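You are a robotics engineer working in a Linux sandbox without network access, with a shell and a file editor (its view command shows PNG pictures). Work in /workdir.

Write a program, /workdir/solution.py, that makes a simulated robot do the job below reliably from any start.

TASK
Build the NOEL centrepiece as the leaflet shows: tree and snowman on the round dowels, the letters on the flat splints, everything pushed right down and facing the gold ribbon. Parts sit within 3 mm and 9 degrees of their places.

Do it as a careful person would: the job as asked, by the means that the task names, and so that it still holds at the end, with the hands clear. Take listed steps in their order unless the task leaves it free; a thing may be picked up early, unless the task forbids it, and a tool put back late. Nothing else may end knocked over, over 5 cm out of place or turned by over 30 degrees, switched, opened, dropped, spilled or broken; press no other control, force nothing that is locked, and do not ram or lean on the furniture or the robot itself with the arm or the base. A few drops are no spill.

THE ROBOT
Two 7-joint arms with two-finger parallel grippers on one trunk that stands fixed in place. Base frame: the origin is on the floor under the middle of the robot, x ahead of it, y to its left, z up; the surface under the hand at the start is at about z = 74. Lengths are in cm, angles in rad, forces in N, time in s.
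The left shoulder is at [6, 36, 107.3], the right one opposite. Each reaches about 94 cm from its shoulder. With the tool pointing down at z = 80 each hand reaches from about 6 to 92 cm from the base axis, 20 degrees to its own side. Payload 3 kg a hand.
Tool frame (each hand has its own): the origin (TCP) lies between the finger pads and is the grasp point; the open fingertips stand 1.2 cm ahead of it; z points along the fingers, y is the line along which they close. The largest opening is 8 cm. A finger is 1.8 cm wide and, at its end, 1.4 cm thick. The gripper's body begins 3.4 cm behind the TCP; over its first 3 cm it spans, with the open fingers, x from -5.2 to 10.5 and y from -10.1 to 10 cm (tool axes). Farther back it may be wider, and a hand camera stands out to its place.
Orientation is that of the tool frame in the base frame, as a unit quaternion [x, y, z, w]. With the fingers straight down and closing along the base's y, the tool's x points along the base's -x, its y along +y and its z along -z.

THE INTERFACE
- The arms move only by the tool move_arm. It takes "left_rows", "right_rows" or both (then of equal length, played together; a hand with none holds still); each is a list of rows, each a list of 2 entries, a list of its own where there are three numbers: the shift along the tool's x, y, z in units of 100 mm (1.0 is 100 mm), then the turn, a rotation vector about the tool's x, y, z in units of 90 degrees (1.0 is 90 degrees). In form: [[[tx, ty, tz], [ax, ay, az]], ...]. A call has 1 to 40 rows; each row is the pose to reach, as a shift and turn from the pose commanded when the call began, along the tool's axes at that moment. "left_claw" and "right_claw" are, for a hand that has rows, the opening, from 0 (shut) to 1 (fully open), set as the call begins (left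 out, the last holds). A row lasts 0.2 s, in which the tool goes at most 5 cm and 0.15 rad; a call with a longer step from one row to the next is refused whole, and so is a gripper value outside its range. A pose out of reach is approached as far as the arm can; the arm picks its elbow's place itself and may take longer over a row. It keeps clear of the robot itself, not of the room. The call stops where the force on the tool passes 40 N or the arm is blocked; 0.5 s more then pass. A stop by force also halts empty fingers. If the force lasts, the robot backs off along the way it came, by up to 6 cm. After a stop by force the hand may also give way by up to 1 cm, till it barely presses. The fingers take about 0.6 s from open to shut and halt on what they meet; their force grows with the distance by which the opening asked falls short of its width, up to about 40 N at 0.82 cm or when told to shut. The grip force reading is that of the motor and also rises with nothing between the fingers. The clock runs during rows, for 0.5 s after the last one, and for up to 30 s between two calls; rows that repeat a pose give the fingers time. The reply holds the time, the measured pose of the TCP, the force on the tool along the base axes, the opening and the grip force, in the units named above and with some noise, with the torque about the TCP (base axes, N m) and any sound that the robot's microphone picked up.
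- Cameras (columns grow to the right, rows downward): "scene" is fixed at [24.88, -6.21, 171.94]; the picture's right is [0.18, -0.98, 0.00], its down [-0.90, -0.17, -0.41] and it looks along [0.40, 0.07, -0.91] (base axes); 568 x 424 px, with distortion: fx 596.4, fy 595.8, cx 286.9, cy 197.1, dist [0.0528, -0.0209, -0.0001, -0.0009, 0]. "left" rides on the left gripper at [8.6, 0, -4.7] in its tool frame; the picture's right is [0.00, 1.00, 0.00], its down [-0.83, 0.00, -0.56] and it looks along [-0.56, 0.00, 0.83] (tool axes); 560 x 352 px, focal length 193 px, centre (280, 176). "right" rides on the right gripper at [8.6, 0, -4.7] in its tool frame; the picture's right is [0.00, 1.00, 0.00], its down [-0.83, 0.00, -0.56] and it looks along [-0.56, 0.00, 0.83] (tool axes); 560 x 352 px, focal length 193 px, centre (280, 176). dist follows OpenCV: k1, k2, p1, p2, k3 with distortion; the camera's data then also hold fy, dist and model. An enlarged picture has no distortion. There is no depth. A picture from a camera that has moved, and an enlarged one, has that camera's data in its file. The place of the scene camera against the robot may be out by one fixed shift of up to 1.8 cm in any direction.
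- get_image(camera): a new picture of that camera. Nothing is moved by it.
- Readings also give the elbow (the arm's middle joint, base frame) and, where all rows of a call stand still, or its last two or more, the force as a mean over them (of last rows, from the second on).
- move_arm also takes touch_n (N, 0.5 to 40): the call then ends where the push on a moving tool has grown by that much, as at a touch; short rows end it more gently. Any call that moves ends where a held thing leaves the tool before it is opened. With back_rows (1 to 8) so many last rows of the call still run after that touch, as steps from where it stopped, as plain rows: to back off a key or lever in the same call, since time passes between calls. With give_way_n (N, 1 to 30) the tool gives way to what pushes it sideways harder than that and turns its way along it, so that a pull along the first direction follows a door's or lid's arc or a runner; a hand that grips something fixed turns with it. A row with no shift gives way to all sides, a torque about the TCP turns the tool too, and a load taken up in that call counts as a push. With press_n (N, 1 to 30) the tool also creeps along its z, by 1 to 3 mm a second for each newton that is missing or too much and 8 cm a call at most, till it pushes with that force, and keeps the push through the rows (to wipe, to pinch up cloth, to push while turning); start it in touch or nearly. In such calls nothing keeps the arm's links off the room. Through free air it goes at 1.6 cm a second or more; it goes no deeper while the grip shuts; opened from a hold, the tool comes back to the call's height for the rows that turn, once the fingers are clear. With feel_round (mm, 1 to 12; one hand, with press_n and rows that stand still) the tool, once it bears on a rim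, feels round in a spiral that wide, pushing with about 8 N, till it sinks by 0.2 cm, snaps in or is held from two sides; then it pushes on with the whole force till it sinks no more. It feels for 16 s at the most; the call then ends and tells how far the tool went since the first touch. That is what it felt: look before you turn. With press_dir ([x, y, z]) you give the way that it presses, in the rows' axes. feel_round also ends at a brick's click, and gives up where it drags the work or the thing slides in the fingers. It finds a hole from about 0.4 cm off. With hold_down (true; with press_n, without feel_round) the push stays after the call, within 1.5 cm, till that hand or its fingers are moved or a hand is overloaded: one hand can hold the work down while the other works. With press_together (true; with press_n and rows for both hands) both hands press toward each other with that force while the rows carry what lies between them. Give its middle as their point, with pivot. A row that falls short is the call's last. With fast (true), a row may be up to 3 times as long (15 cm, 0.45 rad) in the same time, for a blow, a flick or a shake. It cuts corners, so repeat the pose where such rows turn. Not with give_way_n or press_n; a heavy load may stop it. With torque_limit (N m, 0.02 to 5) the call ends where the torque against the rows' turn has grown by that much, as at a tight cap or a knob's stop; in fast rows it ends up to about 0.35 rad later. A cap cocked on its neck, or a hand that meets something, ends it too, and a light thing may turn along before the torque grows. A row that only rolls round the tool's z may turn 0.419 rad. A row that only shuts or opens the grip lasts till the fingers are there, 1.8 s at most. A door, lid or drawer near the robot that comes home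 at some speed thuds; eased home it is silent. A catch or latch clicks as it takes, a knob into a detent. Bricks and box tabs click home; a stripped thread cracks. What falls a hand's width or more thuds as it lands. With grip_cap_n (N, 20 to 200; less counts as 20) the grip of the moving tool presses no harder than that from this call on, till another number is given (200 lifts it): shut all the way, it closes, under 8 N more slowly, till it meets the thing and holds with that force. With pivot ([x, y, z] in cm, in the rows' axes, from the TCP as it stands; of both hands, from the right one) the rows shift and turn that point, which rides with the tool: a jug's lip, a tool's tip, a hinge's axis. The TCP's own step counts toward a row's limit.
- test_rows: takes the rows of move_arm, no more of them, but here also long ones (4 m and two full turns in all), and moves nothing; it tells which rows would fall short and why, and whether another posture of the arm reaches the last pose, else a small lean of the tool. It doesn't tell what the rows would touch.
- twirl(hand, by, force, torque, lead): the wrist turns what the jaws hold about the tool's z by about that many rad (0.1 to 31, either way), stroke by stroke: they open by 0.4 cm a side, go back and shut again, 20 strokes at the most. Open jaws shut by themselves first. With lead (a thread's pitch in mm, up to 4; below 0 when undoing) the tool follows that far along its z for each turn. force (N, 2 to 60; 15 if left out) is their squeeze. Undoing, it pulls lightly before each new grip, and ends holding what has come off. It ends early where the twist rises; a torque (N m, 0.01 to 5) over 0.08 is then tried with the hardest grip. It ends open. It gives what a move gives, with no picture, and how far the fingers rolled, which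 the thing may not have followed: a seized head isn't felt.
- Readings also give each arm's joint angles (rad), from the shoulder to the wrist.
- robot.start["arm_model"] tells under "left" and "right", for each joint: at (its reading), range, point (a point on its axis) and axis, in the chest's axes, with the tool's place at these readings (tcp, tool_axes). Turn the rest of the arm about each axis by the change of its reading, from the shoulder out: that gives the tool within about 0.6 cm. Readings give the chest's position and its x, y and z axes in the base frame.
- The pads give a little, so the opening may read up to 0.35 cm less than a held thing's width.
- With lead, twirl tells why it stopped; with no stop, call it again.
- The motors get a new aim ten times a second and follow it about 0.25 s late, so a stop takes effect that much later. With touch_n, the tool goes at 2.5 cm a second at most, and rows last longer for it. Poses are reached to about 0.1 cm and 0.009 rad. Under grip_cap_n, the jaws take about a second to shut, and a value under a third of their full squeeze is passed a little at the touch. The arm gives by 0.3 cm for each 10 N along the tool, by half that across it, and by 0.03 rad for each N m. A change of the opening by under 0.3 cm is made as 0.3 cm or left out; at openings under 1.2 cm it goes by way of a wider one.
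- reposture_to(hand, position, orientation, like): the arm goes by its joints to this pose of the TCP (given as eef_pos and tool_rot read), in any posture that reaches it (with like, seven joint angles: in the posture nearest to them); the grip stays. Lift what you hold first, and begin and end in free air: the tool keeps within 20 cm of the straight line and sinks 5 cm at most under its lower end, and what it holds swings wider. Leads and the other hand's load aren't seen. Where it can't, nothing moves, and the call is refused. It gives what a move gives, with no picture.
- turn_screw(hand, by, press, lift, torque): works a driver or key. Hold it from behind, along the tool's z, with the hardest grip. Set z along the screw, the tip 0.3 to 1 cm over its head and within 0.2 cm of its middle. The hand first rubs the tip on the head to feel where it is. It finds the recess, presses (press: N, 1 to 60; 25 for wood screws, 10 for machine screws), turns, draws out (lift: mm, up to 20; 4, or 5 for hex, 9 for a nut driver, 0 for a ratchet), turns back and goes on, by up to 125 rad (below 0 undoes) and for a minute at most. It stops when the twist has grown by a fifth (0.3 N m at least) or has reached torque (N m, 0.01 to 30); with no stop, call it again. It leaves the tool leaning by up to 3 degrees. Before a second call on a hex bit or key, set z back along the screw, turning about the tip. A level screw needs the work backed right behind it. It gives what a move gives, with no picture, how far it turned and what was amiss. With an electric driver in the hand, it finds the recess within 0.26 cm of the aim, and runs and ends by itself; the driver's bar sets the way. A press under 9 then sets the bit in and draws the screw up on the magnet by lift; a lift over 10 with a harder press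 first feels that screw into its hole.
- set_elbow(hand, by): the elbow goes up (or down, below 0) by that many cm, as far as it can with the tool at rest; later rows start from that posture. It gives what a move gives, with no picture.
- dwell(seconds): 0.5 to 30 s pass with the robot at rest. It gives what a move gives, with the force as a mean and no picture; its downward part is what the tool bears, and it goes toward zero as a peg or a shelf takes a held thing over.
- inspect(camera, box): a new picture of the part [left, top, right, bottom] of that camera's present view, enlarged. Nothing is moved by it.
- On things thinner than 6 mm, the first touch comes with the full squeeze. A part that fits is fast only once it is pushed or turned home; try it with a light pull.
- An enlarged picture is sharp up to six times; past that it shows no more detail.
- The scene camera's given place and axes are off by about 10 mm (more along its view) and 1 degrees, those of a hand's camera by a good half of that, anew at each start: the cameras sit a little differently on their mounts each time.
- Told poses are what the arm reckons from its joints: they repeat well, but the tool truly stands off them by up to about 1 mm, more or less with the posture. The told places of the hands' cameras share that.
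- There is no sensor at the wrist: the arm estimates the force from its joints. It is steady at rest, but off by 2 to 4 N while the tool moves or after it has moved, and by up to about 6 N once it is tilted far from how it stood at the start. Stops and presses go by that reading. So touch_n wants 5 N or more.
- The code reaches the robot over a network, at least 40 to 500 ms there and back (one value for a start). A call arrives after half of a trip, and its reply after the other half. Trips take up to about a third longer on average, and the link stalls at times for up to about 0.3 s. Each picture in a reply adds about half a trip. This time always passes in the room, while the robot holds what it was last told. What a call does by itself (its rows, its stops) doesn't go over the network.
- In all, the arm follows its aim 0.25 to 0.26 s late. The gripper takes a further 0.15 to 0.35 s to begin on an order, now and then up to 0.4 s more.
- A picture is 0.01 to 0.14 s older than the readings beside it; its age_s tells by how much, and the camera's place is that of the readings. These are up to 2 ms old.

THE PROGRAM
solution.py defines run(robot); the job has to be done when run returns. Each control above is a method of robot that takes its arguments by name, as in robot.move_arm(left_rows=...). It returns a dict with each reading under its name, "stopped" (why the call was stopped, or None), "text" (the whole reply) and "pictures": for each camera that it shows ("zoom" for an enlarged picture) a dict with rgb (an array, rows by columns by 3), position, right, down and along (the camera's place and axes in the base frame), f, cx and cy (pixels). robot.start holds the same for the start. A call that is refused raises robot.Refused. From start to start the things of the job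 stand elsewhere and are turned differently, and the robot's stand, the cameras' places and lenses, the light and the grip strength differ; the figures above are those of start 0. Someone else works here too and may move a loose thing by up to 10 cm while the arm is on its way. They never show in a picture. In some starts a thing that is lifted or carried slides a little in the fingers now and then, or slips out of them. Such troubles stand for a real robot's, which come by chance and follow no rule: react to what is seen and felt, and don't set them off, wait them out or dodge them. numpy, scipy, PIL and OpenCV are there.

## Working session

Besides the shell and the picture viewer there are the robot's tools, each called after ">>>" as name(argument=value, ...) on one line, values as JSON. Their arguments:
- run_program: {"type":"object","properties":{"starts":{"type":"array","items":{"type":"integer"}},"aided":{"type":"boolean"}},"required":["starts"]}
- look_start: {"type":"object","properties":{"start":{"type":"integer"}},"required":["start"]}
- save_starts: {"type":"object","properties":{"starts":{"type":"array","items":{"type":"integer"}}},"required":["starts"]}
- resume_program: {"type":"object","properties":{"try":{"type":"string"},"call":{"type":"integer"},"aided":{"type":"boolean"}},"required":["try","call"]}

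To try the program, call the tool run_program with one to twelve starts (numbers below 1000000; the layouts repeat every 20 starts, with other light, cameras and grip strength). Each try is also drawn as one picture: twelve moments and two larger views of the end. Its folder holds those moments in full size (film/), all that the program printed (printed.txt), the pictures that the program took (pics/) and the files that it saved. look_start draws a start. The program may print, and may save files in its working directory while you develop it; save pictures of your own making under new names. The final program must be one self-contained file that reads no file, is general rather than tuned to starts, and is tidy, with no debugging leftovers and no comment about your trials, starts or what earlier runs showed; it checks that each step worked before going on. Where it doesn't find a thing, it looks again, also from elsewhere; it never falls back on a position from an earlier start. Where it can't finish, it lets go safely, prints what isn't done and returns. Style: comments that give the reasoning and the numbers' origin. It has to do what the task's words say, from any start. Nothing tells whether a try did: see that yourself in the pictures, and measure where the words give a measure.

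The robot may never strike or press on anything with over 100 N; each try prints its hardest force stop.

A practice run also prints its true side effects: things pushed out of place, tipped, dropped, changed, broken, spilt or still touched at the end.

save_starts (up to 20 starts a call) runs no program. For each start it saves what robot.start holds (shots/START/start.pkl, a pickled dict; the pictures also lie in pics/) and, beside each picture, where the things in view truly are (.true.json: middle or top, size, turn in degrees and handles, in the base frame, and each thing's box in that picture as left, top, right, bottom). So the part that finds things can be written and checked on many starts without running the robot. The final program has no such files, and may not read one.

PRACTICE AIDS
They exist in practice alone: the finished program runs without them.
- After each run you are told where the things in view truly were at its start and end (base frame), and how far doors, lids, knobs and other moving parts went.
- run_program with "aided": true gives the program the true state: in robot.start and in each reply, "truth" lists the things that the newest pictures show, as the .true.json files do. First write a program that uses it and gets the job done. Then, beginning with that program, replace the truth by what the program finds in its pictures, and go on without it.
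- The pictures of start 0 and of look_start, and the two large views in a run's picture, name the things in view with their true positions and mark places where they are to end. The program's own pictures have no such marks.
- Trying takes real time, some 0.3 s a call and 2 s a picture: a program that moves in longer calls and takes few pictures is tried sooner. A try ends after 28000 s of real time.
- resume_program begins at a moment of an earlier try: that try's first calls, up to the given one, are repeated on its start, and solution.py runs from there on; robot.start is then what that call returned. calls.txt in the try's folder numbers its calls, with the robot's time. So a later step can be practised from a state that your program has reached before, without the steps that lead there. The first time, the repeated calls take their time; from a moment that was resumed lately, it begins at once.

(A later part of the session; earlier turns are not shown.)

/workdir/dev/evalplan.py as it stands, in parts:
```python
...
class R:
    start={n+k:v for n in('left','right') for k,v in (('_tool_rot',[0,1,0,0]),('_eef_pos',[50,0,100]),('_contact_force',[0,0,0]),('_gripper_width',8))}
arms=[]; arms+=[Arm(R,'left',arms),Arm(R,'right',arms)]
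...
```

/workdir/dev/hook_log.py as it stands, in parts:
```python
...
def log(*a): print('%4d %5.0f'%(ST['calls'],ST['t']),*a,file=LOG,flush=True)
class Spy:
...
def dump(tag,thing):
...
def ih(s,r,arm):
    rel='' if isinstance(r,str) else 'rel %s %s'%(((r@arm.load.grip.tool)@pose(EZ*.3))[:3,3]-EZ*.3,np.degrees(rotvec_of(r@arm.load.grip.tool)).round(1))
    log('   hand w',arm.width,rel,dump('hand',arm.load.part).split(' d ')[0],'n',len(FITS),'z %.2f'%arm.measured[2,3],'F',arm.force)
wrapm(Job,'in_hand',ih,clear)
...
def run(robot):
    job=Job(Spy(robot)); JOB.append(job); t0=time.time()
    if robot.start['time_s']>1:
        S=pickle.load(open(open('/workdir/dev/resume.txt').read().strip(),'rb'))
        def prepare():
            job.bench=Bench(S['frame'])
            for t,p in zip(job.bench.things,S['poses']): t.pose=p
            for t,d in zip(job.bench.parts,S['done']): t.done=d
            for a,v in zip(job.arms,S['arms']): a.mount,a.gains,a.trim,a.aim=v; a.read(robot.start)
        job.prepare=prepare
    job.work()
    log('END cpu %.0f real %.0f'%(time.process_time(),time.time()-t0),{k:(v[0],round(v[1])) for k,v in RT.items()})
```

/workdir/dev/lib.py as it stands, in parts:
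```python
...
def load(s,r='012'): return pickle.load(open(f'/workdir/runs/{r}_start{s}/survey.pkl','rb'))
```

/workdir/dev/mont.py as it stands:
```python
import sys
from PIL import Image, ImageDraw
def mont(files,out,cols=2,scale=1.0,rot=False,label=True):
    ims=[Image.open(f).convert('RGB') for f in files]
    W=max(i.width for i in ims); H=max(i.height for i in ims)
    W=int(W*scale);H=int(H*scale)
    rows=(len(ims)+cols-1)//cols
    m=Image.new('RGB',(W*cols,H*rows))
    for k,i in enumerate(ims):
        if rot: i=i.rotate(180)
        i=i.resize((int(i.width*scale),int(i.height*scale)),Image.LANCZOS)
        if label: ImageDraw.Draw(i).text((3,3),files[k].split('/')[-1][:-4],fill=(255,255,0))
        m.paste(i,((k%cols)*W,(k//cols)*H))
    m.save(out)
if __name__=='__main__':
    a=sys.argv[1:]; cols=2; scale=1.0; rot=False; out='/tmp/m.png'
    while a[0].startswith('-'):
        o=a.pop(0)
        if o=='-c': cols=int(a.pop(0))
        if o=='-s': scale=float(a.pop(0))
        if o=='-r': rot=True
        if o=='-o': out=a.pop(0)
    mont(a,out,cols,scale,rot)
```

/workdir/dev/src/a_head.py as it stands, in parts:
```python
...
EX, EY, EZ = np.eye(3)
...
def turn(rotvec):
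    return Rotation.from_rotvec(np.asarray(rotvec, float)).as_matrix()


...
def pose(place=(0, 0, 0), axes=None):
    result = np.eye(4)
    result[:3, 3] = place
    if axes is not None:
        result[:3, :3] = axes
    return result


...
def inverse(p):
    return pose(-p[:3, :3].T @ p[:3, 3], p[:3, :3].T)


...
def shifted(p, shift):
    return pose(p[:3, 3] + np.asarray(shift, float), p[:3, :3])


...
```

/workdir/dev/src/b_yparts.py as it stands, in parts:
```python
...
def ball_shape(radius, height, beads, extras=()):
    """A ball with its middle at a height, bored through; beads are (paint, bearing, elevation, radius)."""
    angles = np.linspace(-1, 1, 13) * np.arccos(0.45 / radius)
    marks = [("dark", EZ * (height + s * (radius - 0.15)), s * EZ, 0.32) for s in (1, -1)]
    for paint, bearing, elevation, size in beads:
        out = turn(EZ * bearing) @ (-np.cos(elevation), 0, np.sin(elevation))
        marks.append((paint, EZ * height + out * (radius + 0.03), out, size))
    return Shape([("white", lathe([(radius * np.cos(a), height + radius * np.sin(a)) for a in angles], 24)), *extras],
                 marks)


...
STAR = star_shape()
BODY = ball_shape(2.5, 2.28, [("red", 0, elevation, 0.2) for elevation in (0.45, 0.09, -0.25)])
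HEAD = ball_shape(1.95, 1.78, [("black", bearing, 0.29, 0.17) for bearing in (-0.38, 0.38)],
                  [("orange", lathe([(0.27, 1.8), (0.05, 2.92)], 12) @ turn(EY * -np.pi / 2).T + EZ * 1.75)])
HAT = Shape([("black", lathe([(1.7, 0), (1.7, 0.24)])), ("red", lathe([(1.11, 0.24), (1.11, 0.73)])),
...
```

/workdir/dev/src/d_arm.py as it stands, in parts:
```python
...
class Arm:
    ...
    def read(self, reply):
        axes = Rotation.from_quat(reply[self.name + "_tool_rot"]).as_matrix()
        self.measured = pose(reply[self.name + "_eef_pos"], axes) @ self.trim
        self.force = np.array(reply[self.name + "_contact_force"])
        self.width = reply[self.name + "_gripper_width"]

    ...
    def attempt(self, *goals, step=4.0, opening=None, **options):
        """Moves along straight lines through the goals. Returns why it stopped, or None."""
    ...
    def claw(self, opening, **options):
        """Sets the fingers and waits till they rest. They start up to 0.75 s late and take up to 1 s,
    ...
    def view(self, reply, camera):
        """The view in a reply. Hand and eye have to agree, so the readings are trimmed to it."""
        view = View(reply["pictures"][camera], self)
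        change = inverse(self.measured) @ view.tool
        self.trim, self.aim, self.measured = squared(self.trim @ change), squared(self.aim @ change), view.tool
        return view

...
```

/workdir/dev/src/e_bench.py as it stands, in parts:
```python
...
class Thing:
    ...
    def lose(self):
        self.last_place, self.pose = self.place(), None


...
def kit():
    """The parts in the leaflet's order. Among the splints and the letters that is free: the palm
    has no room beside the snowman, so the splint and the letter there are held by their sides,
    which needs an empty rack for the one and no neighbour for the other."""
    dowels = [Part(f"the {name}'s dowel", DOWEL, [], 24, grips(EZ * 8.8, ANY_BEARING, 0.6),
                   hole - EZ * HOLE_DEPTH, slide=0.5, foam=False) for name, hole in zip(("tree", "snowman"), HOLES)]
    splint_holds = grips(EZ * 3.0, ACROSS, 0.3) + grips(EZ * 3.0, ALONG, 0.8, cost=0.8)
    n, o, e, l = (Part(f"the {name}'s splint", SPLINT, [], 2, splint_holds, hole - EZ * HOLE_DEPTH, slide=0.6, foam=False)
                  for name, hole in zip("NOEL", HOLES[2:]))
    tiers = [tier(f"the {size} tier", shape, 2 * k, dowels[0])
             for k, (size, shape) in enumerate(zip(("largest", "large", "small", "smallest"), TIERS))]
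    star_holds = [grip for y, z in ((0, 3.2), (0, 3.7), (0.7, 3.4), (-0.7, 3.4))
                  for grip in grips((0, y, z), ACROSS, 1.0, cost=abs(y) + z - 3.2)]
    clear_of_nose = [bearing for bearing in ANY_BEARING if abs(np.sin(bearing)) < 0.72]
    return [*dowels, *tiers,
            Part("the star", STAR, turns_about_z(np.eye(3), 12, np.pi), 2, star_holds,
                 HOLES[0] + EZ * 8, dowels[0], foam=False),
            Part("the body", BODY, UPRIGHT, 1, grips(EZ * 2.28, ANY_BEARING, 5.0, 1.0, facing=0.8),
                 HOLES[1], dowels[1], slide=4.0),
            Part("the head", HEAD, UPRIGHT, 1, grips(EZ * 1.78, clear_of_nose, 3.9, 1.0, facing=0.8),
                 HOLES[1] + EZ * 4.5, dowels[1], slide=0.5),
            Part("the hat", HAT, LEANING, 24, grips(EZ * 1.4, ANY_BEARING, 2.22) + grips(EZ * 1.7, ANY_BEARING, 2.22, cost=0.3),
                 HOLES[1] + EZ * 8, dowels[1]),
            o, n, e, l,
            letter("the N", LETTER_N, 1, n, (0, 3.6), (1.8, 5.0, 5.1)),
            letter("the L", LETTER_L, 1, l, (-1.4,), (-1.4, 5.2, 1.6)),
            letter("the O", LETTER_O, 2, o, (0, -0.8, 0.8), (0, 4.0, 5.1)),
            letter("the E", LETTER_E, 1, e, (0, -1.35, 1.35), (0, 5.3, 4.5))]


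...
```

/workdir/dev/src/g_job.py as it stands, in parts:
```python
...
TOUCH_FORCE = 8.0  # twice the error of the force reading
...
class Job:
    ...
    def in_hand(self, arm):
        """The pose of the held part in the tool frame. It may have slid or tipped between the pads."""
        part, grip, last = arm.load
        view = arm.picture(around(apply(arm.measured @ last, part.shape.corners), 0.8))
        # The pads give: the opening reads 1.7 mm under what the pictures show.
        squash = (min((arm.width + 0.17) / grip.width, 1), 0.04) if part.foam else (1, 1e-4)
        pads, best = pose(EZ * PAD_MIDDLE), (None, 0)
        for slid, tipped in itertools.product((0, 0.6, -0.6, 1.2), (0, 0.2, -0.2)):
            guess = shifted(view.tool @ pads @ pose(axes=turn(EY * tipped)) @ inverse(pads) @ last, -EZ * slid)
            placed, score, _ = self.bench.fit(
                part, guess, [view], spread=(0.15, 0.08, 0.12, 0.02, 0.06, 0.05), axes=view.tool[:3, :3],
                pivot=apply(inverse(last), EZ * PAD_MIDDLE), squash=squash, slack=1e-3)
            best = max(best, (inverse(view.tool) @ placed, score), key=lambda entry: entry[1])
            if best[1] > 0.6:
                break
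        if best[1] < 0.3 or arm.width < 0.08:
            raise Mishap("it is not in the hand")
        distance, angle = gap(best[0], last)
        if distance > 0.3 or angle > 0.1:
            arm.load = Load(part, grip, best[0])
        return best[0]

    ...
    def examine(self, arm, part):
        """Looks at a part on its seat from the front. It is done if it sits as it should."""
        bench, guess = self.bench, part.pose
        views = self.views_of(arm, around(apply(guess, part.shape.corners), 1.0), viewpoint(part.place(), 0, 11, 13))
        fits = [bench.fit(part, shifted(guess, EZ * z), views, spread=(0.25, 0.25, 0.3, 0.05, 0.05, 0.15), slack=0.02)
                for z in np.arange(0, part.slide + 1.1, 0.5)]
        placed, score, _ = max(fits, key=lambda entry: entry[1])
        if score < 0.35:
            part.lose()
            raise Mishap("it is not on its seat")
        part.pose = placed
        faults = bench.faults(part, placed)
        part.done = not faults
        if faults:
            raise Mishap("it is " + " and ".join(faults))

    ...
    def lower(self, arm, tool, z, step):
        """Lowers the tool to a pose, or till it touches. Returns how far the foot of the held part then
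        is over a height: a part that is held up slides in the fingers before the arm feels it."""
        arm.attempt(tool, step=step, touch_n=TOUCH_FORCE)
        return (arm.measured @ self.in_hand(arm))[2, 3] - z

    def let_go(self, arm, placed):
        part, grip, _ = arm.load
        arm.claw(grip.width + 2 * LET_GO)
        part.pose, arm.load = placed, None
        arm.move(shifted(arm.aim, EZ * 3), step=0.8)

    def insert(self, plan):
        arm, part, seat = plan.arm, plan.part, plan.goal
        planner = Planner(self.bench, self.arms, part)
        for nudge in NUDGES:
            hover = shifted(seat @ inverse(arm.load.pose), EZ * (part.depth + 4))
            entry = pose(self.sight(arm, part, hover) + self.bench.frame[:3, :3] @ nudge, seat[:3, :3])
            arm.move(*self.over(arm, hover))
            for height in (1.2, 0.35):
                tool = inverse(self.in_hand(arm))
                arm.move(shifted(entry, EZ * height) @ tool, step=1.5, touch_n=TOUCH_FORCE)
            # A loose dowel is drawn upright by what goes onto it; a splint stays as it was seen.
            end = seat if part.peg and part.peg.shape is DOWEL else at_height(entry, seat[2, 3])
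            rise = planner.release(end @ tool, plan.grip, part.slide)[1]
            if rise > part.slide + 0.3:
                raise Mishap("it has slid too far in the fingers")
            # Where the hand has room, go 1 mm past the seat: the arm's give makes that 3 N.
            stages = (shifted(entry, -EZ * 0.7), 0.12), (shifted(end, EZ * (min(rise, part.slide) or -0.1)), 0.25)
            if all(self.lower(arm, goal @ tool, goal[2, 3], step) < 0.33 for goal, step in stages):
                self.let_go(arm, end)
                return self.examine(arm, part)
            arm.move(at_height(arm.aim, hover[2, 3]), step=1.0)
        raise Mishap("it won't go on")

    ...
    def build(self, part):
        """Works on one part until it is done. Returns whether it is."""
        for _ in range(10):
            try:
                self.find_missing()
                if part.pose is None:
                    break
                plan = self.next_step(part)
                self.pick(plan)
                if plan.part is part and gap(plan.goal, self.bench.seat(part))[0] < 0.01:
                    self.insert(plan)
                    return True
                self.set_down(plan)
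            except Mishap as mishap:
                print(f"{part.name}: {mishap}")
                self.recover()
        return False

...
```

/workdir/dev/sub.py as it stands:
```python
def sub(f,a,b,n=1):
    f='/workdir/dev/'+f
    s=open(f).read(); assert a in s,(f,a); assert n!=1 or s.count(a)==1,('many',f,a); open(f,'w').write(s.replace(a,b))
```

View /tmp/m.png

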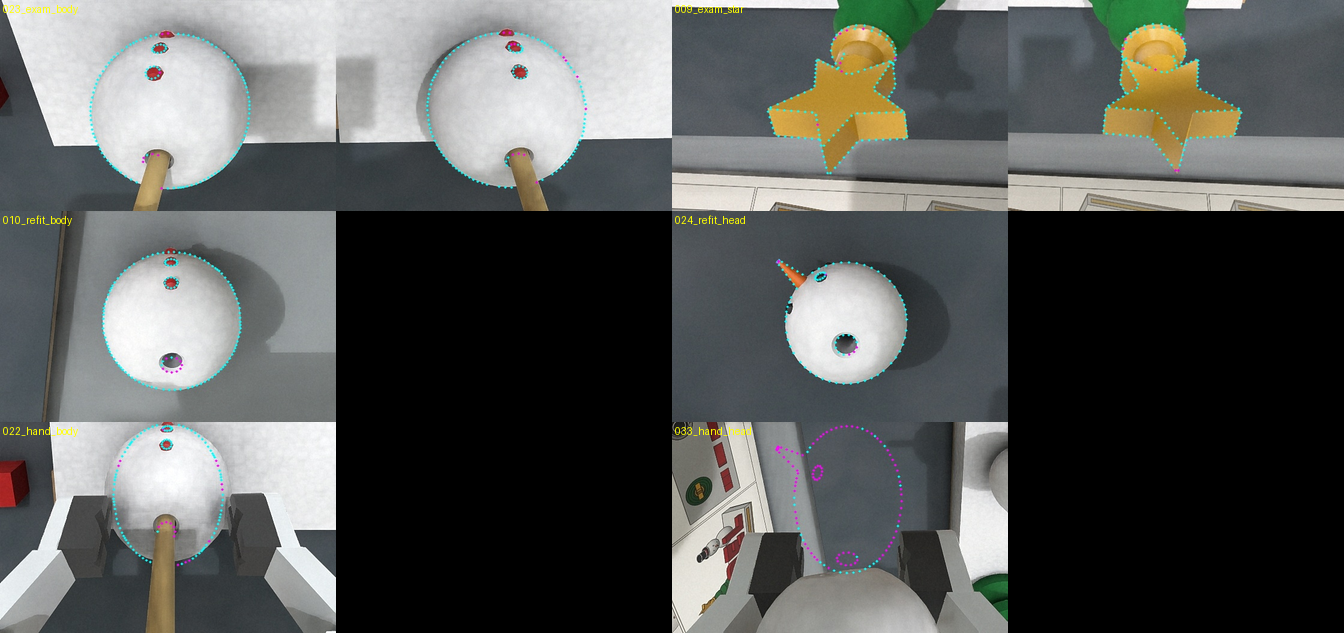

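```bash
cd /workdir/dev; cat > /tmp/e2.py <<'E'
import sys,pickle; sys.path.insert(0,'/workdir/dev')
from sub import sub
sub('src/b_yparts.py','''    """A ball with its middle at a height, bored through; beads are (paint, bearing, elevation, radius)."""
    angles = np.linspace(-1, 1, 13) * np.arccos(0.45 / radius)
    marks = [("dark", EZ * (height + s * (radius - 0.15)), s * EZ, 0.32) for s in (1, -1)]''','''    """A ball with its middle at a height, cut flat at both ends and bored through; beads are
    (paint, bearing, elevation, radius)."""
    angles = np.linspace(-1, 1, 11) * np.arcsin(height / radius)
    marks = [("dark", EZ * (height + s * (height - 0.04)), s * EZ, 0.38) for s in (1, -1)]''')
sub('src/b_yparts.py','ball_shape(2.5, 2.28,','ball_shape(2.5, 2.25,')
sub('src/b_yparts.py','ball_shape(1.95, 1.78,','ball_shape(1.95, 1.75,')
sub('src/e_bench.py','EZ * 2.28','EZ * 2.25'); sub('src/e_bench.py','EZ * 1.78','EZ * 1.75')
sub('src/d_arm.py','''        self.width = reply[self.name + "_gripper_width"]''','''        self.width, self.squeeze = reply[self.name + "_gripper_width"], reply[self.name + "_grasp_force"]''')
sub('src/g_job.py','''            # Where the hand has room, go 1 mm past the seat: the arm's give makes that 3 N.
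            stages = (shifted(entry, -EZ * 0.7), 0.12), (shifted(end, EZ * (min(rise, part.slide) or -0.1)), 0.25)
            if all(self.lower(arm, goal @ tool, goal[2, 3], step) < 0.33 for goal, step in stages):
                self.let_go(arm, end)
                return self.examine(arm, part)
''','''            if self.lower(arm, shifted(entry, -EZ * 0.55) @ tool, entry[2, 3] - 0.55, 0.12) < 0.3:
                if part.foam:
                    arm.claw(plan.grip.width - 0.3, grip_cap_n=200)
                    log('   loosened',arm.width,arm.squeeze)
                # Where the hand has room, go 1 mm past the seat: the arm's give makes that 3 N.
                arm.attempt(shifted(end, EZ * (min(rise, part.slide) or -0.1)) @ tool, step=0.25, touch_n=TOUCH_FORCE)
                try: self.in_hand(arm)
                except Mishap: pass
                self.let_go(arm, end)
                return self.examine(arm, part)
''')
sub('src/g_job.py','''        part.lose()
        # The robot''','''        part.lose()
        self.in_hand(arm)
        # The robot''')
sub('src/g_job.py','''        for slid, tipped in itertools.product((0, 0.6, -0.6, 1.2), (0, 0.2, -0.2)):
            guess = shifted(view.tool @ pads @ pose(axes=turn(EY * tipped)) @ inverse(pads) @ last, -EZ * slid)''','''        for tipped, x, z in itertools.product((0, 0.2, -0.2), (0, 0.6, -0.6), (0, 0.6, -0.6, 1.2, -1.2)):
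            guess = view.tool @ pads @ pose((x, 0, z), turn(EY * tipped)) @ inverse(pads) @ last''')
sub('src/g_job.py','''            if best[1] > 0.6:''','''            if best[1] > 0.72:''')
sub('src/g_job.py','''part.shape.corners), 0.8))
        # The pads give''','''part.shape.corners), 1.0))
        # The pads give''')
sub('hook_log.py',"log('   hand w',arm.width,","log('   hand w',arm.width,'N',arm.squeeze,")
sub('hook_log.py',"        def prepare():\n","        ST['calls']=S['call']\n        def prepare():\n")
sub('evalplan.py',"('_gripper_width',8)","('_gripper_width',8),('_grasp_force',0)")
f='/workdir/runs/025_start4/state_07.pkl'; S=pickle.load(open(f,'rb')); S['call']=446; pickle.dump(S,open(f,'wb'))
E
python3 /tmp/e2.py; echo /workdir/runs/025_start4/state_07.pkl > resume.txt; sed -i 's/for _ in range(10):/for _ in range(3):/' src/g_job.py; ./build.sh hook_log.py
```

```text
(no output)
```

>>> resume_program(try="025_start4", call=446)

```text
start 4: the program ran to its end; ended at 1473 s after 758 calls; force stops 0; side effects: none; picture: runs/026_start4/film.png
truly, at the start (base frame, cm): round bamboo dowel middle [59.1, 18.9, 80.4], turned -90.0 degrees; round bamboo dowel middle [59.1, 15.0, 80.4], turned -90.0 degrees; flat bamboo splint middle [39.3, 21.8, 76.5], turned -90.0 degrees; flat bamboo splint middle [39.3, 19.2, 76.5], turned -90.0 degrees; largest green tree tier middle [50.8, 9.0, 75.9], turned -90.0 degrees; large green tree tier middle [34.9, 27.8, 75.9], turned 79.0 degrees; small green tree tier middle [33.3, -0.6, 75.7], turned -169.0 degrees; smallest green tree tier middle [42.8, 8.8, 75.9], turned -90.0 degrees; gold tree star middle [62.3, 13.7, 77.1], turned 97.0 degrees; snowman body middle [68.3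, -35.5, 76.2], turned -165.0 degrees; snowman head middle [54.7, -34.7, 76.6], turned -124.0 degrees; black snowman hat middle [60.2, -46.2, 75.9], turned 101.0 degrees; red letter n middle [49.2, -43.6, 78.0], turned 164.0 degrees; red letter o middle [43.5, -29.1, 78.0], turned -63.0 degrees; red letter e middle [35.9, -46.1, 78.0], turned 28.0 degrees; red letter l middle [50.8, -27.9, 78.0], turned 93.0 degrees
truly, at the end (base frame, cm): flat bamboo splint middle [42.2, -19.1, 77.2], turned -90.0 degrees; flat bamboo splint middle [42.2, -13.4, 77.2], turned -90.0 degrees; largest green tree tier middle [48.4, -2.8, 78.7], turned -101.0 degrees; large green tree tier middle [48.4, -2.8, 80.7], turned -62.0 degrees; small green tree tier middle [48.4, -2.8, 82.7], turned -13.0 degrees; smallest green tree tier middle [48.4, -2.8, 84.7], turned -103.0 degrees; gold tree star middle [48.4, -2.8, 87.9], turned 89.0 degrees; snowman body middle [48.4, -17.2, 79.9], turned -83.0 degrees; snowman head middle [47.8, -17.2, 83.9], turned -88.0 degrees; black snowman hat middle [48.4, -17.2, 86.7], turned 150.0 degrees; red letter n middle [42.2, -1.1, 80.8], turned -90.0 degrees; red letter o middle [43.5, -29.1, 78.0], turned -63.0 degrees; red letter e middle [35.9, -46.1, 78.0], turned 28.0 degrees; red letter l middle [52.9, -31.0, 78.0], turned -45.0 degrees
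the body: stopped in row 3 (right hand): the held thing left the tool; the commanded pose is now the measured one
the N: it won't go on
the L: it won't go on
the L: it won't go on
Not done: the L, the O, the E
```

```bash
cd /workdir; grep -v refit runs/026_start4/log.txt | cut -c1-175 | sed -n 1,150p
```

```text
 446     0 == BUILD 7 the body
 448   567 PICK the body right cost 1.19 w 5.0 open 6.4 at [0.  0.  2.2] from [ 68.3 -35.6  76.1] yaw -76 to [ 48.4 -17.2  77.6] yaw -0 lean [ 0. -0.] rise 3.19
 455   577    STOP row 3 (right hand): the held thing left the tool [] [68.42, -35.56, 76.35] [-1.1, 0.4, 2.4]
 458   581    hand w 4.0 N 3.8 rel [-0.14  0.07 -0.02] [ 0.1 -1.2  0.1] [3] sc 0.88 seen 23 n 1 z 76.46 F [-1.2  0.4  2.1]
 461   584    hand w 4.07 N 4.6 rel [-0.08  0.06  0.14] [ 0.1 -1.   0.2] [4] sc 0.82 seen 20 n 1 z 79.39 F [ 0.7 -0.5 -2.6]
 467   590    sight [ 0.22  0.08 -0.01] [5] sc 0.97 seen 21 d [0.1  0.06 0.03] r [-1.7  0.3  0.6] n1
 468   592    STOP row 3 (right hand): the held thing left the tool [] [48.44, -18.96, 92.89] [-0.4, -1.8, -0.3]
 468   592   MISHAP insert stopped in row 3 (right hand): the held thing left the tool; the commanded pose is now the measured one
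 469   592    STOP row 2 (right hand): the held thing left the tool [] [36.11, 43.96, 111.9] [1.0, 0.5, 0.3]
 471   594    hand w 4.0 N 2.7 rel [-0.15  0.05  0.78] [-0.1 -0.6  0.2] [6] sc 0.85 seen 23 n 2 z 92.92 F [-0.3 -1.8 -0.3]
 474   597    hand w 4.03 N 3.3 rel [-0.18  0.05  0.98] [ 0.  -0.8  0.2] [7] sc 0.86 seen 24 n 1 z 91.22 F [-1.1 -0.3 -0.5]
 475   598    STOP row 1 (right hand): the held thing left the tool [] [59.74, -25.13, 90.04] [-0.6, 0.7, -0.3]
 475   598   MISHAP set_down stopped in row 1 (right hand): the held thing left the tool; the commanded pose is now the measured one
 476   600    STOP  ['heard: thud'] [59.76, -25.11, 90.06] [-0.9, 0.4, -0.8]
 500   619 find: missing [] found [('the body', [59.8, -25.1, 77.1], 0)] cpu 3
 501   619 PICK the body right cost 1.09 w 5.0 open 6.4 at [0.  0.  2.2] from [ 59.8 -25.1  77.1] yaw 60 to [ 48.4 -17.2  77.6] yaw 15 lean [ 0. -0.] rise 3.22
 509   636    STOP row 3 (right hand): the held thing left the tool [] [59.83, -24.96, 77.38] [-0.1, 0.1, -0.1]
 514   643    hand w 4.1 N 3.4 rel [0.02 0.06 0.06] [ 0.  -1.5 -6.3] [11] sc 0.81 seen 21 n 1 z 77.43 F [-0.4  0.2  0.7]
 517   646    hand w 4.07 N 2.2 rel [0.03 0.06 0.27] [ 0.1 -1.5 -7. ] [12] sc 0.87 seen 23 n 1 z 80.42 F [ 0.4 -0.2 -1.4]
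 523   652    sight [0.18 0.09 0.02] [13] sc 0.98 seen 21 d [-0.04 -0.    0.03] r [-0.1 -0.  -0.1] n1
 525   653    hand w 4.03 N 1.8 rel [0.01 0.06 0.45] [ 0.2 -1.1 -7.7] [14] sc 0.86 seen 25 n 1 z 92.99 F [ 1.   0.4 -1.1]
 527   656    hand w 4.03 N 1.7 rel [-0.    0.06  0.46] [ 0.1 -1.  -7.6] [15] sc 0.86 seen 25 n 1 z 90.58 F [0.6 1.8 0.7]
 530   660    hand w 4.07 N 2.4 rel [0.   0.06 0.32] [ 0.1 -1.1 -9. ] [16] sc 0.88 seen 23 n 1 z 88.89 F [-0.7  0.7  2.1]
 530   660    lower 0.19 lat [-0.01 -0.04  0.03]
 532   664    loosened 4.68 0.1
 534   669    hand w 4.68 N 0.1 rel [0.54 0.06 1.66] [  0.9 -15.1 -10.1] [17] sc 0.46 seen 20 n 45 z 83.36 F [0.1 0.1 1.3]
 542   677   examine the body (array([0.1 , 0.07, 0.04]), 'yaw 5.1 tilt 0.5') [18] sc 0.84 seen 51
 542   677 == BUILD 8 the head
 543   677 PICK the head right cost 1.04 w 3.9 open 5.3 at [0.  0.  1.8] from [ 54.7 -34.8  76.5] yaw -79 to [ 48.4 -17.2  82.1] yaw -45 lean [8. 8.] rise 0.00
 551   690    STOP row 3 (right hand): the held thing left the tool [] [55.2, -35.04, 76.78] [-1.5, 2.1, 2.5]
 556   696    hand w 2.95 N 2.1 rel [0.61 0.07 0.15] [-0.8 -0.7  1.5] [21] sc 0.81 seen 21 n 1 z 76.80 F [-1.1  0.9  2.6]
 559   700    hand w 2.95 N 2.5 rel [0.69 0.07 0.12] [-1.1 -0.   1.3] [22] sc 0.87 seen 21 n 1 z 79.83 F [-0.2  0.  -1.6]
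 565   705    sight [0.18 0.01 0.03] [23] sc 0.96 seen 19 d [-0.01 -0.06  0.01] r [ 0.2  0.1 -0.3] n1
 567   707    hand w 2.95 N 1.8 rel [0.68 0.07 0.13] [-0.8 -0.1  1.5] [24] sc 0.87 seen 21 n 1 z 92.40 F [ 1.1 -0.7  1.4]
 569   709    hand w 2.95 N 1.8 rel [0.68 0.07 0.13] [-0.5 -0.1  1.5] [25] sc 0.87 seen 21 n 1 z 89.64 F [ 1.6 -0.2  1.9]
 572   713    hand w 2.95 N 2.2 rel [0.69 0.07 0.08] [-0.6  0.4  1.7] [26] sc 0.88 seen 21 n 1 z 87.93 F [ 0.  -0.8  3.1]
 572   713    lower 0.07 lat [0.02 0.05 0.04]
 574   717    loosened 3.56 0.1
 576   722    hand w 3.64 N 1.6 rel [0.65 0.05 0.1 ] [-0.9  1.2  1.1] [27] sc 0.90 seen 20 n 1 z 84.07 F [0.1 0.6 3.1]
 584   730   examine the head (array([0.07, 0.02, 0.04]), 'yaw 1.4 tilt 0.5') [28] sc 0.87 seen 47
 584   730 == BUILD 9 the hat
 585   730 PICK the hat right cost 0.94 w 2.2 open 3.6 at [0.  0.  1.4] from [ 60.2 -46.2  75.8] yaw 30 to [ 48.4 -17.2  85.6] yaw 75 lean [ 0. -0.] rise 0.00
 594   745    hand w 1.37 N 22.0 rel [-0.1   0.08  0.04] [ 0.1 -0.9 -0.3] [31] sc 0.84 seen 15 n 1 z 76.46 F [ 1.3 -0.1  0.2]
 597   748    hand w 1.37 N 22.4 rel [-0.1   0.08  0.04] [-0.  -1.1 -0.3] [32] sc 0.85 seen 15 n 1 z 79.41 F [ 0.2  0.7 -0.9]
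 603   754    sight [0.05 0.08 0.01] [33] sc 0.95 seen 5 d [-0.12  0.08 -0.02] r [ 0.2 -0.1 -0. ] n1
 605   756    hand w 1.37 N 21.7 rel [-0.08  0.08  0.03] [-0.1 -0.5 -0.3] [34] sc 0.80 seen 15 n 1 z 92.06 F [ 2.6 -1.5 -0.3]
 607   758    hand w 1.37 N 22.0 rel [-0.07  0.07  0.02] [-0.3 -0.4 -0.3] [35] sc 0.81 seen 15 n 1 z 89.25 F [-1.   2.1  0.7]
 609   762    STOP row 8 (right hand): the force on the tool changed by as much as was asked [] [48.67, -16.98, 87.96] [-0.4, -0.1, 1.4]
 610   762    hand w 1.37 N 21.5 rel [-0.08  0.08  0.04] [-0.1 -0.9 -0.3] [36] sc 0.83 seen 15 n 1 z 88.01 F [-0.4 -0.1  1.4]
 610   762    lower 0.43 lat [0.19 0.18 0.44]
 617   767    sight [0.12 0.09 0.02] [37] sc 0.96 seen 5 d [0.07 0.02 0.01] r [ 0.1 -0.1 -0.1] n1
 619   769    hand w 1.37 N 21.7 rel [-0.07  0.07  0.03] [-0.2 -0.6 -0.3] [38] sc 0.82 seen 15 n 1 z 92.07 F [ 0.7  0.7 -0.3]
 621   771    hand w 1.37 N 21.5 rel [-0.05  0.07  0.02] [-0.3 -0.2 -0.2] [39] sc 0.79 seen 15 n 1 z 89.30 F [0.2 0.3 2.3]
 624   776    hand w 2.16 N 21.2 rel [-0.03  0.04  0.08] [-0.  -0.3 -0.4] [40] sc 0.85 seen 13 n 1 z 87.53 F [1.1 0.8 0. ]
 624   776    lower -0.09 lat [-0.08  0.04 -0.05]
 626   780    loosened 2.23 14.6
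 628   781    hand w 2.23 N 14.5 rel [-0.06  0.04  0.1 ] [-0.1 -1.2 -0.3] [41] sc 0.86 seen 14 n 1 z 87.25 F [0.9 1.8 1.9]
 636   790   examine the hat (array([0.14, 0.02, 0.01]), 'yaw 46.5 tilt 0.5') [42] sc 0.81 seen 43
 636   790 == BUILD 10 the O's splint
 637   790 PICK the O's splint right cost 1.11 w 0.3 open 1.7 at [0. 0. 3.] from [39.3 14.1 76.4] yaw 90 to [42.2 -7.4 75.5] yaw 90 lean [12. -0.] rise 0.35
 647   806    hand w 0.25 N 22.5 rel [-0.01  0.03 -0.04] [-0.2 -0.1  0.7] [45] sc 0.92 seen 1 n 1 z 78.11 F [ 1.7 -1.5  0.9]
 650   810    hand w 0.25 N 22.8 rel [ 0.07  0.04 -0.01] [-0.   1.9 -0.3] [46] sc 0.91 seen 5 n 1 z 81.05 F [ 1.6 -0.9 -1.9]
 656   815    sight [0.06 0.   0.  ] 
 658   816    hand w 0.25 N 22.7 rel [ 0.03  0.04 -0.03] [-0.2  1.3 -0.4] [47] sc 0.99 seen 5 n 1 z 88.21 F [ 1.7 -0.2  0. ]
 660   820    hand w 0.25 N 23.0 rel [ 0.02  0.04 -0.03] [-0.   1.1  0.4] [48] sc 0.96 seen 4 n 1 z 82.02 F [0.3 0.4 0.8]
 663   824    hand w 0.25 N 23.0 rel [-0.01  0.04 -0.04] [-0.2  0.1 -0.4] [49] sc 0.98 seen 2 n 1 z 80.26 F [ 1.9 -0.1  1.4]
 663   824    lower -0.04 lat [-0.    0.06 -0.04]
 665   826    hand w 0.25 N 23.5 rel [0.62 0.01 1.19] [ 0.  -0.   0.1] [50] sc 0.64 seen 1 n 45 z 79.13 F [-0.2  0.8  3.5]
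 673   837   examine the O's splint (array([0.08, 0.05, 0.08]), 'yaw -1.3 tilt 0.1') [51] sc 0.93 seen 9
 673   837 == BUILD 11 the N's splint
 675   841 PICK the N's splint left cost 1.33 w 0.3 open 1.7 at [0. 0. 3.] from [39.3 16.7 76.4] yaw -90 to [42.2  0.7 75.5] yaw -90 lean [-24.   0.] rise 0.48
 684   855    hand w 0.22 N 23.5 rel [0.09 0.   0.01] [ 0.  -0.1 -0. ] [54] sc 0.97 seen 1 n 1 z 78.13 F [0.7 1.1 0.4]
 687   858    hand w 0.22 N 22.6 rel [0.13 0.01 0.01] [0.1 0.7 0.7] [55] sc 0.94 seen 4 n 1 z 81.14 F [ 1.3  1.2 -1. ]
 693   863    sight [0.11 0.12 0.  ] 
 695   865    hand w 0.22 N 22.8 rel [0.13 0.01 0.01] [-0.1  0.5  0.4] [56] sc 0.85 seen 4 n 1 z 86.65 F [ 0.8  0.7 -0.5]
 697   868    hand w 0.22 N 23.2 rel [0.13 0.02 0.  ] [-0.   0.7  0.5] [57] sc 0.96 seen 4 n 1 z 82.11 F [ 0.8  2.1 -1.5]
 700   872    hand w 0.22 N 23.1 rel [0.08 0.   0.01] [ 0.2 -0.2  1. ] [58] sc 0.98 seen 3 n 1 z 80.43 F [ 0.6  1.4 -0.4]
 700   872    lower 0.06 lat [ 0.01 -0.02  0.06]
 702   874    hand w 0.22 N 23.2 rel [0.09 0.01 0.01] [ 0.1 -0.1  0.3] [59] sc 0.93 seen 1 n 1 z 79.28 F [ 1.4  0.7 -0.6]
 710   885   examine the N's splint (array([0.08, 0.05, 0.02]), 'yaw 0.4 tilt 0.2') [60] sc 0.93 seen 9
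 710   885 == BUILD 12 the E's splint
 711   885 PICK the E's splint left cost 1.49 w 0.3 open 1.7 at [0. 0. 3.] from [39.3 19.3 76.4] yaw -90 to [ 42.2 -13.4  75.5] yaw -90 lean [-24.   0.] rise 0.58
 721   901    hand w 0.22 N 23.1 rel [0.09 0.01 0.24] [-0.  -0.2  0.1] [63] sc 0.82 seen 1 n 1 z 78.30 F [ 1.3  0.5 -0.5]
 724   904    hand w 0.22 N 23.2 rel [0.1  0.01 0.18] [-0.1  0.8  0.5] [64] sc 0.94 seen 4 n 1 z 81.28 F [1.8 0.9 0.1]
 730   910    sight [0.13 0.07 0.  ] 
 732   912    hand w 0.22 N 23.0 rel [0.11 0.02 0.18] [-0.2  1.1  0. ] [65] sc 0.97 seen 4 n 1 z 84.95 F [ 0.4  0.9 -0.4]
 734   914    hand w 0.22 N 23.2 rel [0.09 0.03 0.18] [-0.   0.8 -0. ] [66] sc 0.97 seen 4 n 1 z 82.26 F [ 1.8  0.6 -0.4]
 737   918    hand w 0.22 N 22.8 rel [0.05 0.02 0.18] [ 0.  -0.1  0.6] [67] sc 0.95 seen 3 n 1 z 80.59 F [1.4 2.2 2.2]
 737   918    lower 0.12 lat [-0.07 -0.11  0.07]
 739   920    hand w 0.22 N 22.9 rel [0.05 0.01 0.18] [-0.1 -0.1  0.5] [68] sc 0.90 seen 1 n 1 z 79.54 F [ 1.4  3.5 -0.1]
 747   931   examine the E's splint (array([-0.04,  0.  ,  0.08]), 'yaw -1.1 tilt 0.4') [69] sc 0.91 seen 9
 747   931 == BUILD 13 the L's splint
 748   931    test left hand would fall short: row 7, 8, 9, 10 (row 7: joint 2, 7 at its end (1 is at the shoulder); short by 0.3 cm and 0.454 rad; another posture of the arm 
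 750   937 PICK the L's splint right cost 2.28 w 0.8 open 2.2 at [0. 0. 3.] from [39.3 21.9 76.4] yaw 0 to [ 42.2 -19.1  75.5] yaw -0 lean [ -0. -24.] rise 0.48
 760   952    hand w 0.76 N 19.2 rel [ 0.04  0.04 -0.03] [-0.   0.   0.1] [72] sc 0.88 seen 2 n 1 z 78.13 F [-0.9  0.7 -2.1]
 763   956    hand w 0.76 N 19.0 rel [ 0.08  0.04 -0.04] [ 0.2  1.3 -0.3] [73] sc 0.97 seen 5 n 1 z 81.18 F [-1.7 -1.4 -5.5]
 769   961    sight [ 0.14 -0.09  0.  ] 
 771   963    hand w 0.76 N 18.7 rel [ 0.08  0.04 -0.04] [ 0.1  1.4 -0.2] [74] sc 0.98 seen 5 n 1 z 84.86 F [-0.9 -1.1 -2.4]
 773   965    hand w 0.76 N 19.2 rel [ 0.08  0.04 -0.05] [ 0.1  1.3 -0. ] [75] sc 0.98 seen 5 n 1 z 82.10 F [-1.7  0.5 -0.8]
 776   969    hand w 0.76 N 19.2 rel [ 0.05  0.04 -0.03] [ 0.   0.1 -0. ] [76] sc 0.97 seen 3 n 1 z 80.27 F [-0.9 -0.4 -1.5]
 776   969    lower -0.01 lat [-0.18  0.1  -0.03]
 778   971    hand w 0.76 N 18.6 rel [ 0.04  0.04 -0.03] [-0.   0.   0.2] [77] sc 0.94 seen 1 n 1 z 79.25 F [-1.9  0.1 -2.3]
 786   980   examine the L's splint (array([0.1 , 0.06, 0.02]), 'yaw 0.8 tilt 0.2') [78] sc 0.94 seen 9
 786   980 == BUILD 14 the N
 787   980 PICK the N right cost 1.59 w 2.0 open 3.4 at [0.  0.  5.3] from [ 49.2 -43.7  77.8] yaw -15 to [42.2  0.7 77.6] yaw 90 lean [-24.   0.] rise 0.00
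 797   993    hand w 1.01 N 17.4 rel [-0.05  0.09  0.04] [0.1 0.1 0.3] [81] sc 0.99 seen 15 n 1 z 80.39 F [-0.3  2.3  3.1]
 800   996    hand w 1.01 N 17.5 rel [-0.05  0.08  0.04] [0.1 0.1 0.3] [82] sc 0.99 seen 15 n 1 z 83.33 F [2.3 0.9 0.6]
 806  1005    sight [-0.02 -0.01  0.05] [83] sc 0.71 seen 4 d [-0.1  -0.07  0.03] r [-0.   0.1 -0.2] n1
 808  1006    hand w 1.01 N 17.5 rel [-0.05  0.08  0.04] [0.2 0.1 0.3] [84] sc 0.97 seen 15 n 1 z 97.18 F [-0.4 -0.2  0.5]
 810  1012    hand w 1.01 N 17.4 rel [-0.05  0.08  0.04] [0.2 0.1 0.2] [85] sc 0.98 seen 15 n 1 z 85.55 F [-1.7 -1.   1.9]
 812  1016    STOP row 9 (right hand): the force on the tool changed by as much as was asked [] [42.27, 1.11, 84.17] [-1.4, 0.2, 4.6]
 813  1016    hand w 1.01 N 17.0 rel [-0.05  0.08  0.04] [0.2 0.2 0.3] [86] sc 0.98 seen 15 n 1 z 84.20 F [-1.4  0.2  4.6]
 813  1016    lower 0.39 lat [0.   0.36 0.38]
 820  1022    sight [-0.04  0.07 -0.  ] [87] sc 0.83 seen 6 d [-0.03  0.08 -0.05] r [0.2 0.3 0.1] n1
 822  1024    hand w 1.01 N 17.2 rel [-0.05  0.08  0.04] [0.2 0.2 0.3] [88] sc 0.97 seen 15 n 1 z 97.16 F [-2.6 -0.6 -1. ]
 824  1030    hand w 1.01 N 17.6 rel [-0.04  0.08  0.04] [0.2 0.2 0.3] [89] sc 0.97 seen 15 n 1 z 85.41 F [-1.6  0.2  3. ]
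 826  1033    STOP row 8 (right hand): the force on the tool changed by as much as was asked [] [42.28, 0.88, 84.16] [-2.8, 0.0, 3.1]
 827  1033    hand w 1.01 N 17.2 rel [-0.04  0.08  0.04] [0.2 0.2 0.3] [90] sc 0.98 seen 15 n 1 z 84.22 F [-2.8  0.   3.1]
 827  1033    lower 0.43 lat [0.04 0.04 0.45]
 834  1039    sight [-0.01  0.06 -0.  ] [91] sc 0.87 seen 6 d [ 0.03 -0.01  0.  ] r [-0.1 -0.   0.2] n1
 836  1041    hand w 1.01 N 17.4 rel [-0.05  0.08  0.04] [0.2 0.2 0.3] [92] sc 0.98 seen 15 n 1 z 97.08 F [-1.4  1.1 -0.1]
 838  1047    hand w 1.01 N 17.3 rel [-0.04  0.08  0.04] [0.2 0.2 0.3] [93] sc 0.98 seen 15 n 1 z 85.48 F [-1.2  0.1  2. ]
 840  1051    STOP row 9 (right hand): the force on the tool changed by as much as was asked [] [42.47, 0.94, 84.16] [-1.7, -0.3, 3.5]
 841  1051    hand w 1.01 N 17.2 rel [-0.04  0.08  0.04] [0.2 0.2 0.3] [94] sc 0.96 seen 15 n 1 z 84.21 F [-1.7 -0.3  3.5]
 841  1051    lower 0.46 lat [0.04 0.11 0.44]
 848  1057    sight [-0.03  0.08 -0.05] [95] sc 0.84 seen 6 d [-0.02  0.02 -0.05] r [0.  0.2 0.2] n1
 850  1058    hand w 1.01 N 17.4 rel [-0.04  0.08  0.04] [0.2 0.2 0.3] [96] sc 0.98 seen 15 n 1 z 97.12 F [-3.2 -0.2 -0.7]
 852  1064    hand w 1.01 N 17.4 rel [-0.04  0.08  0.04] [0.1 0.2 0.3] [97] sc 0.98 seen 16 n 1 z 85.40 F [-1.4  1.5  2.8]
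 854  1068    STOP row 8 (right hand): the force on the tool changed by as much as was asked [] [42.15, 0.92, 84.13] [-1.9, 0.6, 3.0]
 855  1068    hand w 1.01 N 16.5 rel [-0.04  0.08  0.04] [0.2 0.2 0.3] [98] sc 0.99 seen 15 n 1 z 84.18 F [-1.9  0.6  3. ]
 855  1068    lower 0.47 lat [-0.    0.08  0.46]
 862  1074    sight [-0.08  0.08 -0.08] [99] sc 0.84 seen 6 d [-0.06  0.   -0.03] r [ 0.   0.  -0.2] n1
 864  1076    hand w 1.01 N 17.7 rel [-0.04  0.08  0.04] [0.2 0.2 0.2] [100] sc 0.98 seen 16 n 1 z 97.11 F [-0.2  0.7 -0.4]
 866  1082    hand w 1.01 N 17.5 rel [-0.04  0.08  0.04] [0.2 0.2 0.2] [101] sc 0.99 seen 16 n 1 z 85.39 F [-2.9 -0.6  1.1]
 868  1085    STOP row 8 (right hand): the force on the tool changed by as much as was asked [] [42.27, 1.02, 84.03] [-2.2, -0.5, 3.0]
 869  1085    hand w 1.01 N 17.1 rel [-0.04  0.08  0.04] [0.2 0.2 0.2] [102] sc 0.97 seen 16 n 1 z 84.10 F [-2.2 -0.5  3. ]
 869  1085    lower 0.43 lat [ 0.06 -0.06  0.42]
 876  1091    sight [-0.01  0.03 -0.08] [103] sc 0.85 seen 6 d [ 0.07 -0.05 -0.  ] r [0.1 0.  0.1] n1
 878  1093    hand w 1.01 N 17.5 rel [-0.04  0.08  0.04] [0.2 0.2 0.2] [104] sc 0.98 seen 16 n 1 z 97.12 F [-0.1  0.4 -0.8]
 880  1099    hand w 1.01 N 17.0 rel [-0.04  0.09  0.04] [0.2 0.2 0.2] [105] sc 0.99 seen 17 n 1 z 85.47 F [-1.7  1.4  0.7]
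 882  1103    STOP row 9 (right hand): the force on the tool changed by as much as was asked [] [42.16, 0.69, 84.13] [-1.0, 0.8, 4.0]
 883  1103    hand w 1.01 N 17.3 rel [-0.04  0.08  0.04] [0.2 0.2 0.2] [106] sc 0.98 seen 17 n 1 z 84.18 F [-1.   0.8  4. ]
 883  1103    lower 0.48 lat [-0.13  0.11  0.5 ]
 884  1105   MISHAP insert it won't go on
 887  1108    hand w 1.01 N 17.1 rel [-0.04  0.09  0.04] [0.2 0.2 0.1] [107] sc 0.98 seen 17 n 1 z 88.23 F [-2.   0.9 -1.8]
 888  1108    test right hand would fall short: row 7 (row 7: joint 3, 7 at its end (1 is at the shoulder); short by 3.7 cm and 0.017 rad; another posture of the arm reaches t
 891  1113    hand w 1.01 N 18.0 rel [-0.04  0.09  0.04] [0.1 0.2 0.3] [108] sc 0.99 seen 16 n 1 z 97.61 F [-3.2 -0.2 -1.4]
 896  1123 PICK the N right cost 1.72 w 2.0 open 3.4 at [0.  0.  5.3] from [59.9 -1.  77.9] yaw 180 to [58.6  0.2 74.8] yaw 135 lean [8. 8.] rise 0.00
 905  1138    hand w 1.01 N 18.3 rel [ 0.04  0.04 -0.01] [0.6 0.1 0.9] [111] sc 0.97 seen 20 n 1 z 80.40 F [0.6 1.  2.7]
 908  1141    hand w 1.01 N 17.7 rel [ 0.04  0.04 -0.02] [0.6 0.  0.9] [112] sc 0.95 seen 20 n 1 z 83.37 F [-0.9  1.6 -2.3]
```

```bash
cd /workdir; grep -v refit runs/026_start4/log.txt | sed -n '151,$p' | grep -E "PICK|lower|loosened|examine|sight|MISHAP|END" | cut -c1-150; cd runs/026_start4/ov; python3 /workdir/dev/mont.py -c 3 -s 0.7 -o /tmp/m.png 085*.jpg 086*.jpg 090*.jpg 006*.jpg 007*.jpg 021*.jpg 036*.jpg 040*.jpg 050*.jpg
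```

```text
 915  1152 PICK the N right cost 1.57 w 5.1 open 6.5 at [ 0.  -1.8  5. ] from [59.9 -1.  77.9] yaw 45 to [42.2  0.7 77.6] yaw -0 lean [ -0. -12.] rise
 935  1177    sight [0.03 0.06 0.06] [118] sc 0.96 seen 8 d [0.03 0.02 0.14] r [-0.1  0.3 -0.1] n1
 942  1185    lower 0.36 lat [-0.11  0.01 -0.  ]
 949  1191    sight [0.07 0.09 0.04] [122] sc 0.95 seen 8 d [ 0.05  0.03 -0.01] r [ 0.  -0.1 -0.1] n1
 956  1199    lower 0.04 lat [-0.08  0.06  0.11]
 958  1203    loosened 4.82 0.8
 968  1212   examine the N (array([ 0.  ,  0.1 , -0.01]), 'yaw 0.7 tilt 0.2') [127] sc 0.98 seen 82
 969  1212 PICK the L right cost 1.41 w 2.0 open 3.4 at [0.  1.4 5.3] from [ 50.8 -27.9  77.8] yaw 93 to [ 52.9 -31.   74.8] yaw -45 lean [ 0. -0.] ri
 989  1246 PICK the L right cost 1.28 w 1.6 open 3.0 at [0.  1.4 5.2] from [ 52.9 -31.   77.9] yaw 45 to [ 42.2 -19.1  77.6] yaw -0 lean [ -0. -12.] r
1008  1271    sight [0.04 0.05 0.08] [137] sc 0.90 seen 8 d [-0.07 -0.    0.06] r [ 0.2  0.2 -0.4] n1
1015  1278    lower 0.38 lat [-0.11  0.3   0.33]
1022  1284    sight [0.05 0.03 0.06] [141] sc 0.94 seen 8 d [ 0.01 -0.03 -0.02] r [-0.2 -0.  -0.4] n1
1029  1292    lower 0.39 lat [0.01 0.02 0.41]
1036  1297    sight [0.05 0.01 0.05] [145] sc 0.95 seen 8 d [-0.   -0.02 -0.01] r [-0.  -0.  -0.2] n1
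1043  1305    lower 0.42 lat [ 0.04 -0.05  0.45]
1050  1310    sight [ 0.07 -0.    0.02] [149] sc 0.94 seen 8 d [ 0.02 -0.02 -0.03] r [ 0.  -0.  -0.5] n1
1057  1318    lower 0.45 lat [ 0.06 -0.05  0.4 ]
1064  1324    sight [0.08 0.   0.06] [153] sc 0.95 seen 8 d [0.   0.   0.03] r [-0.1  0.2  0.1] n1
1071  1331    lower 0.46 lat [ 0.03 -0.    0.43]
1078  1337    sight [0.06 0.03 0.07] [157] sc 0.96 seen 8 d [-0.02  0.03  0.01] r [-0.   0.   0.1] n1
1085  1344    lower 0.37 lat [0.03 0.01 0.33]
1086  1346   MISHAP insert it won't go on
1097  1360 PICK the L right cost 1.28 w 1.6 open 3.0 at [0.  1.4 5.2] from [ 52.9 -31.   77.9] yaw 45 to [ 42.2 -19.1  77.6] yaw -0 lean [ -0. -12.] r
1115  1380    sight [0.03 0.01 0.12] [167] sc 0.91 seen 9 d [-0.03 -0.02  0.05] r [0.1 0.1 0. ] n1
1122  1388    lower 0.34 lat [0.03 0.02 0.33]
1129  1394    sight [0.05 0.02 0.08] [171] sc 0.92 seen 8 d [ 0.03  0.01 -0.04] r [ 0.  -0.   0.1] n1
1136  1401    lower 0.38 lat [ 0.05 -0.02  0.39]
1143  1407    sight [ 0.06 -0.01  0.05] [175] sc 0.94 seen 8 d [ 0.01 -0.03 -0.03] r [-0.1 -0.1  0. ] n1
1150  1414    lower 0.43 lat [0.1  0.04 0.41]
1157  1420    sight [ 0.06 -0.01  0.05] [179] sc 0.93 seen 8 d [0.   0.01 0.  ] r [ 0.   0.1 -0.2] n1
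1164  1427    lower 0.42 lat [ 0.02 -0.05  0.44]
1171  1433    sight [0.04 0.01 0.07] [183] sc 0.95 seen 8 d [-0.02  0.02  0.02] r [ 0.   0.1 -0.1] n1
1178  1440    lower 0.44 lat [-0.02  0.04  0.41]
1185  1446    sight [ 0.11 -0.02  0.01] [187] sc 0.95 seen 8 d [ 0.08 -0.03 -0.06] r [-0.1 -0.2 -0.1] n1
1192  1454    lower 0.40 lat [ 0.05 -0.01  0.46]
1193  1456   MISHAP insert it won't go on
1204  1473 END cpu 37 real 865 {'move_arm': (372, 661), 'test_rows': (98, 22), 'get_image': (14, 7), 'inspect': (248, 110), 'dwell': (26, 30)}
```

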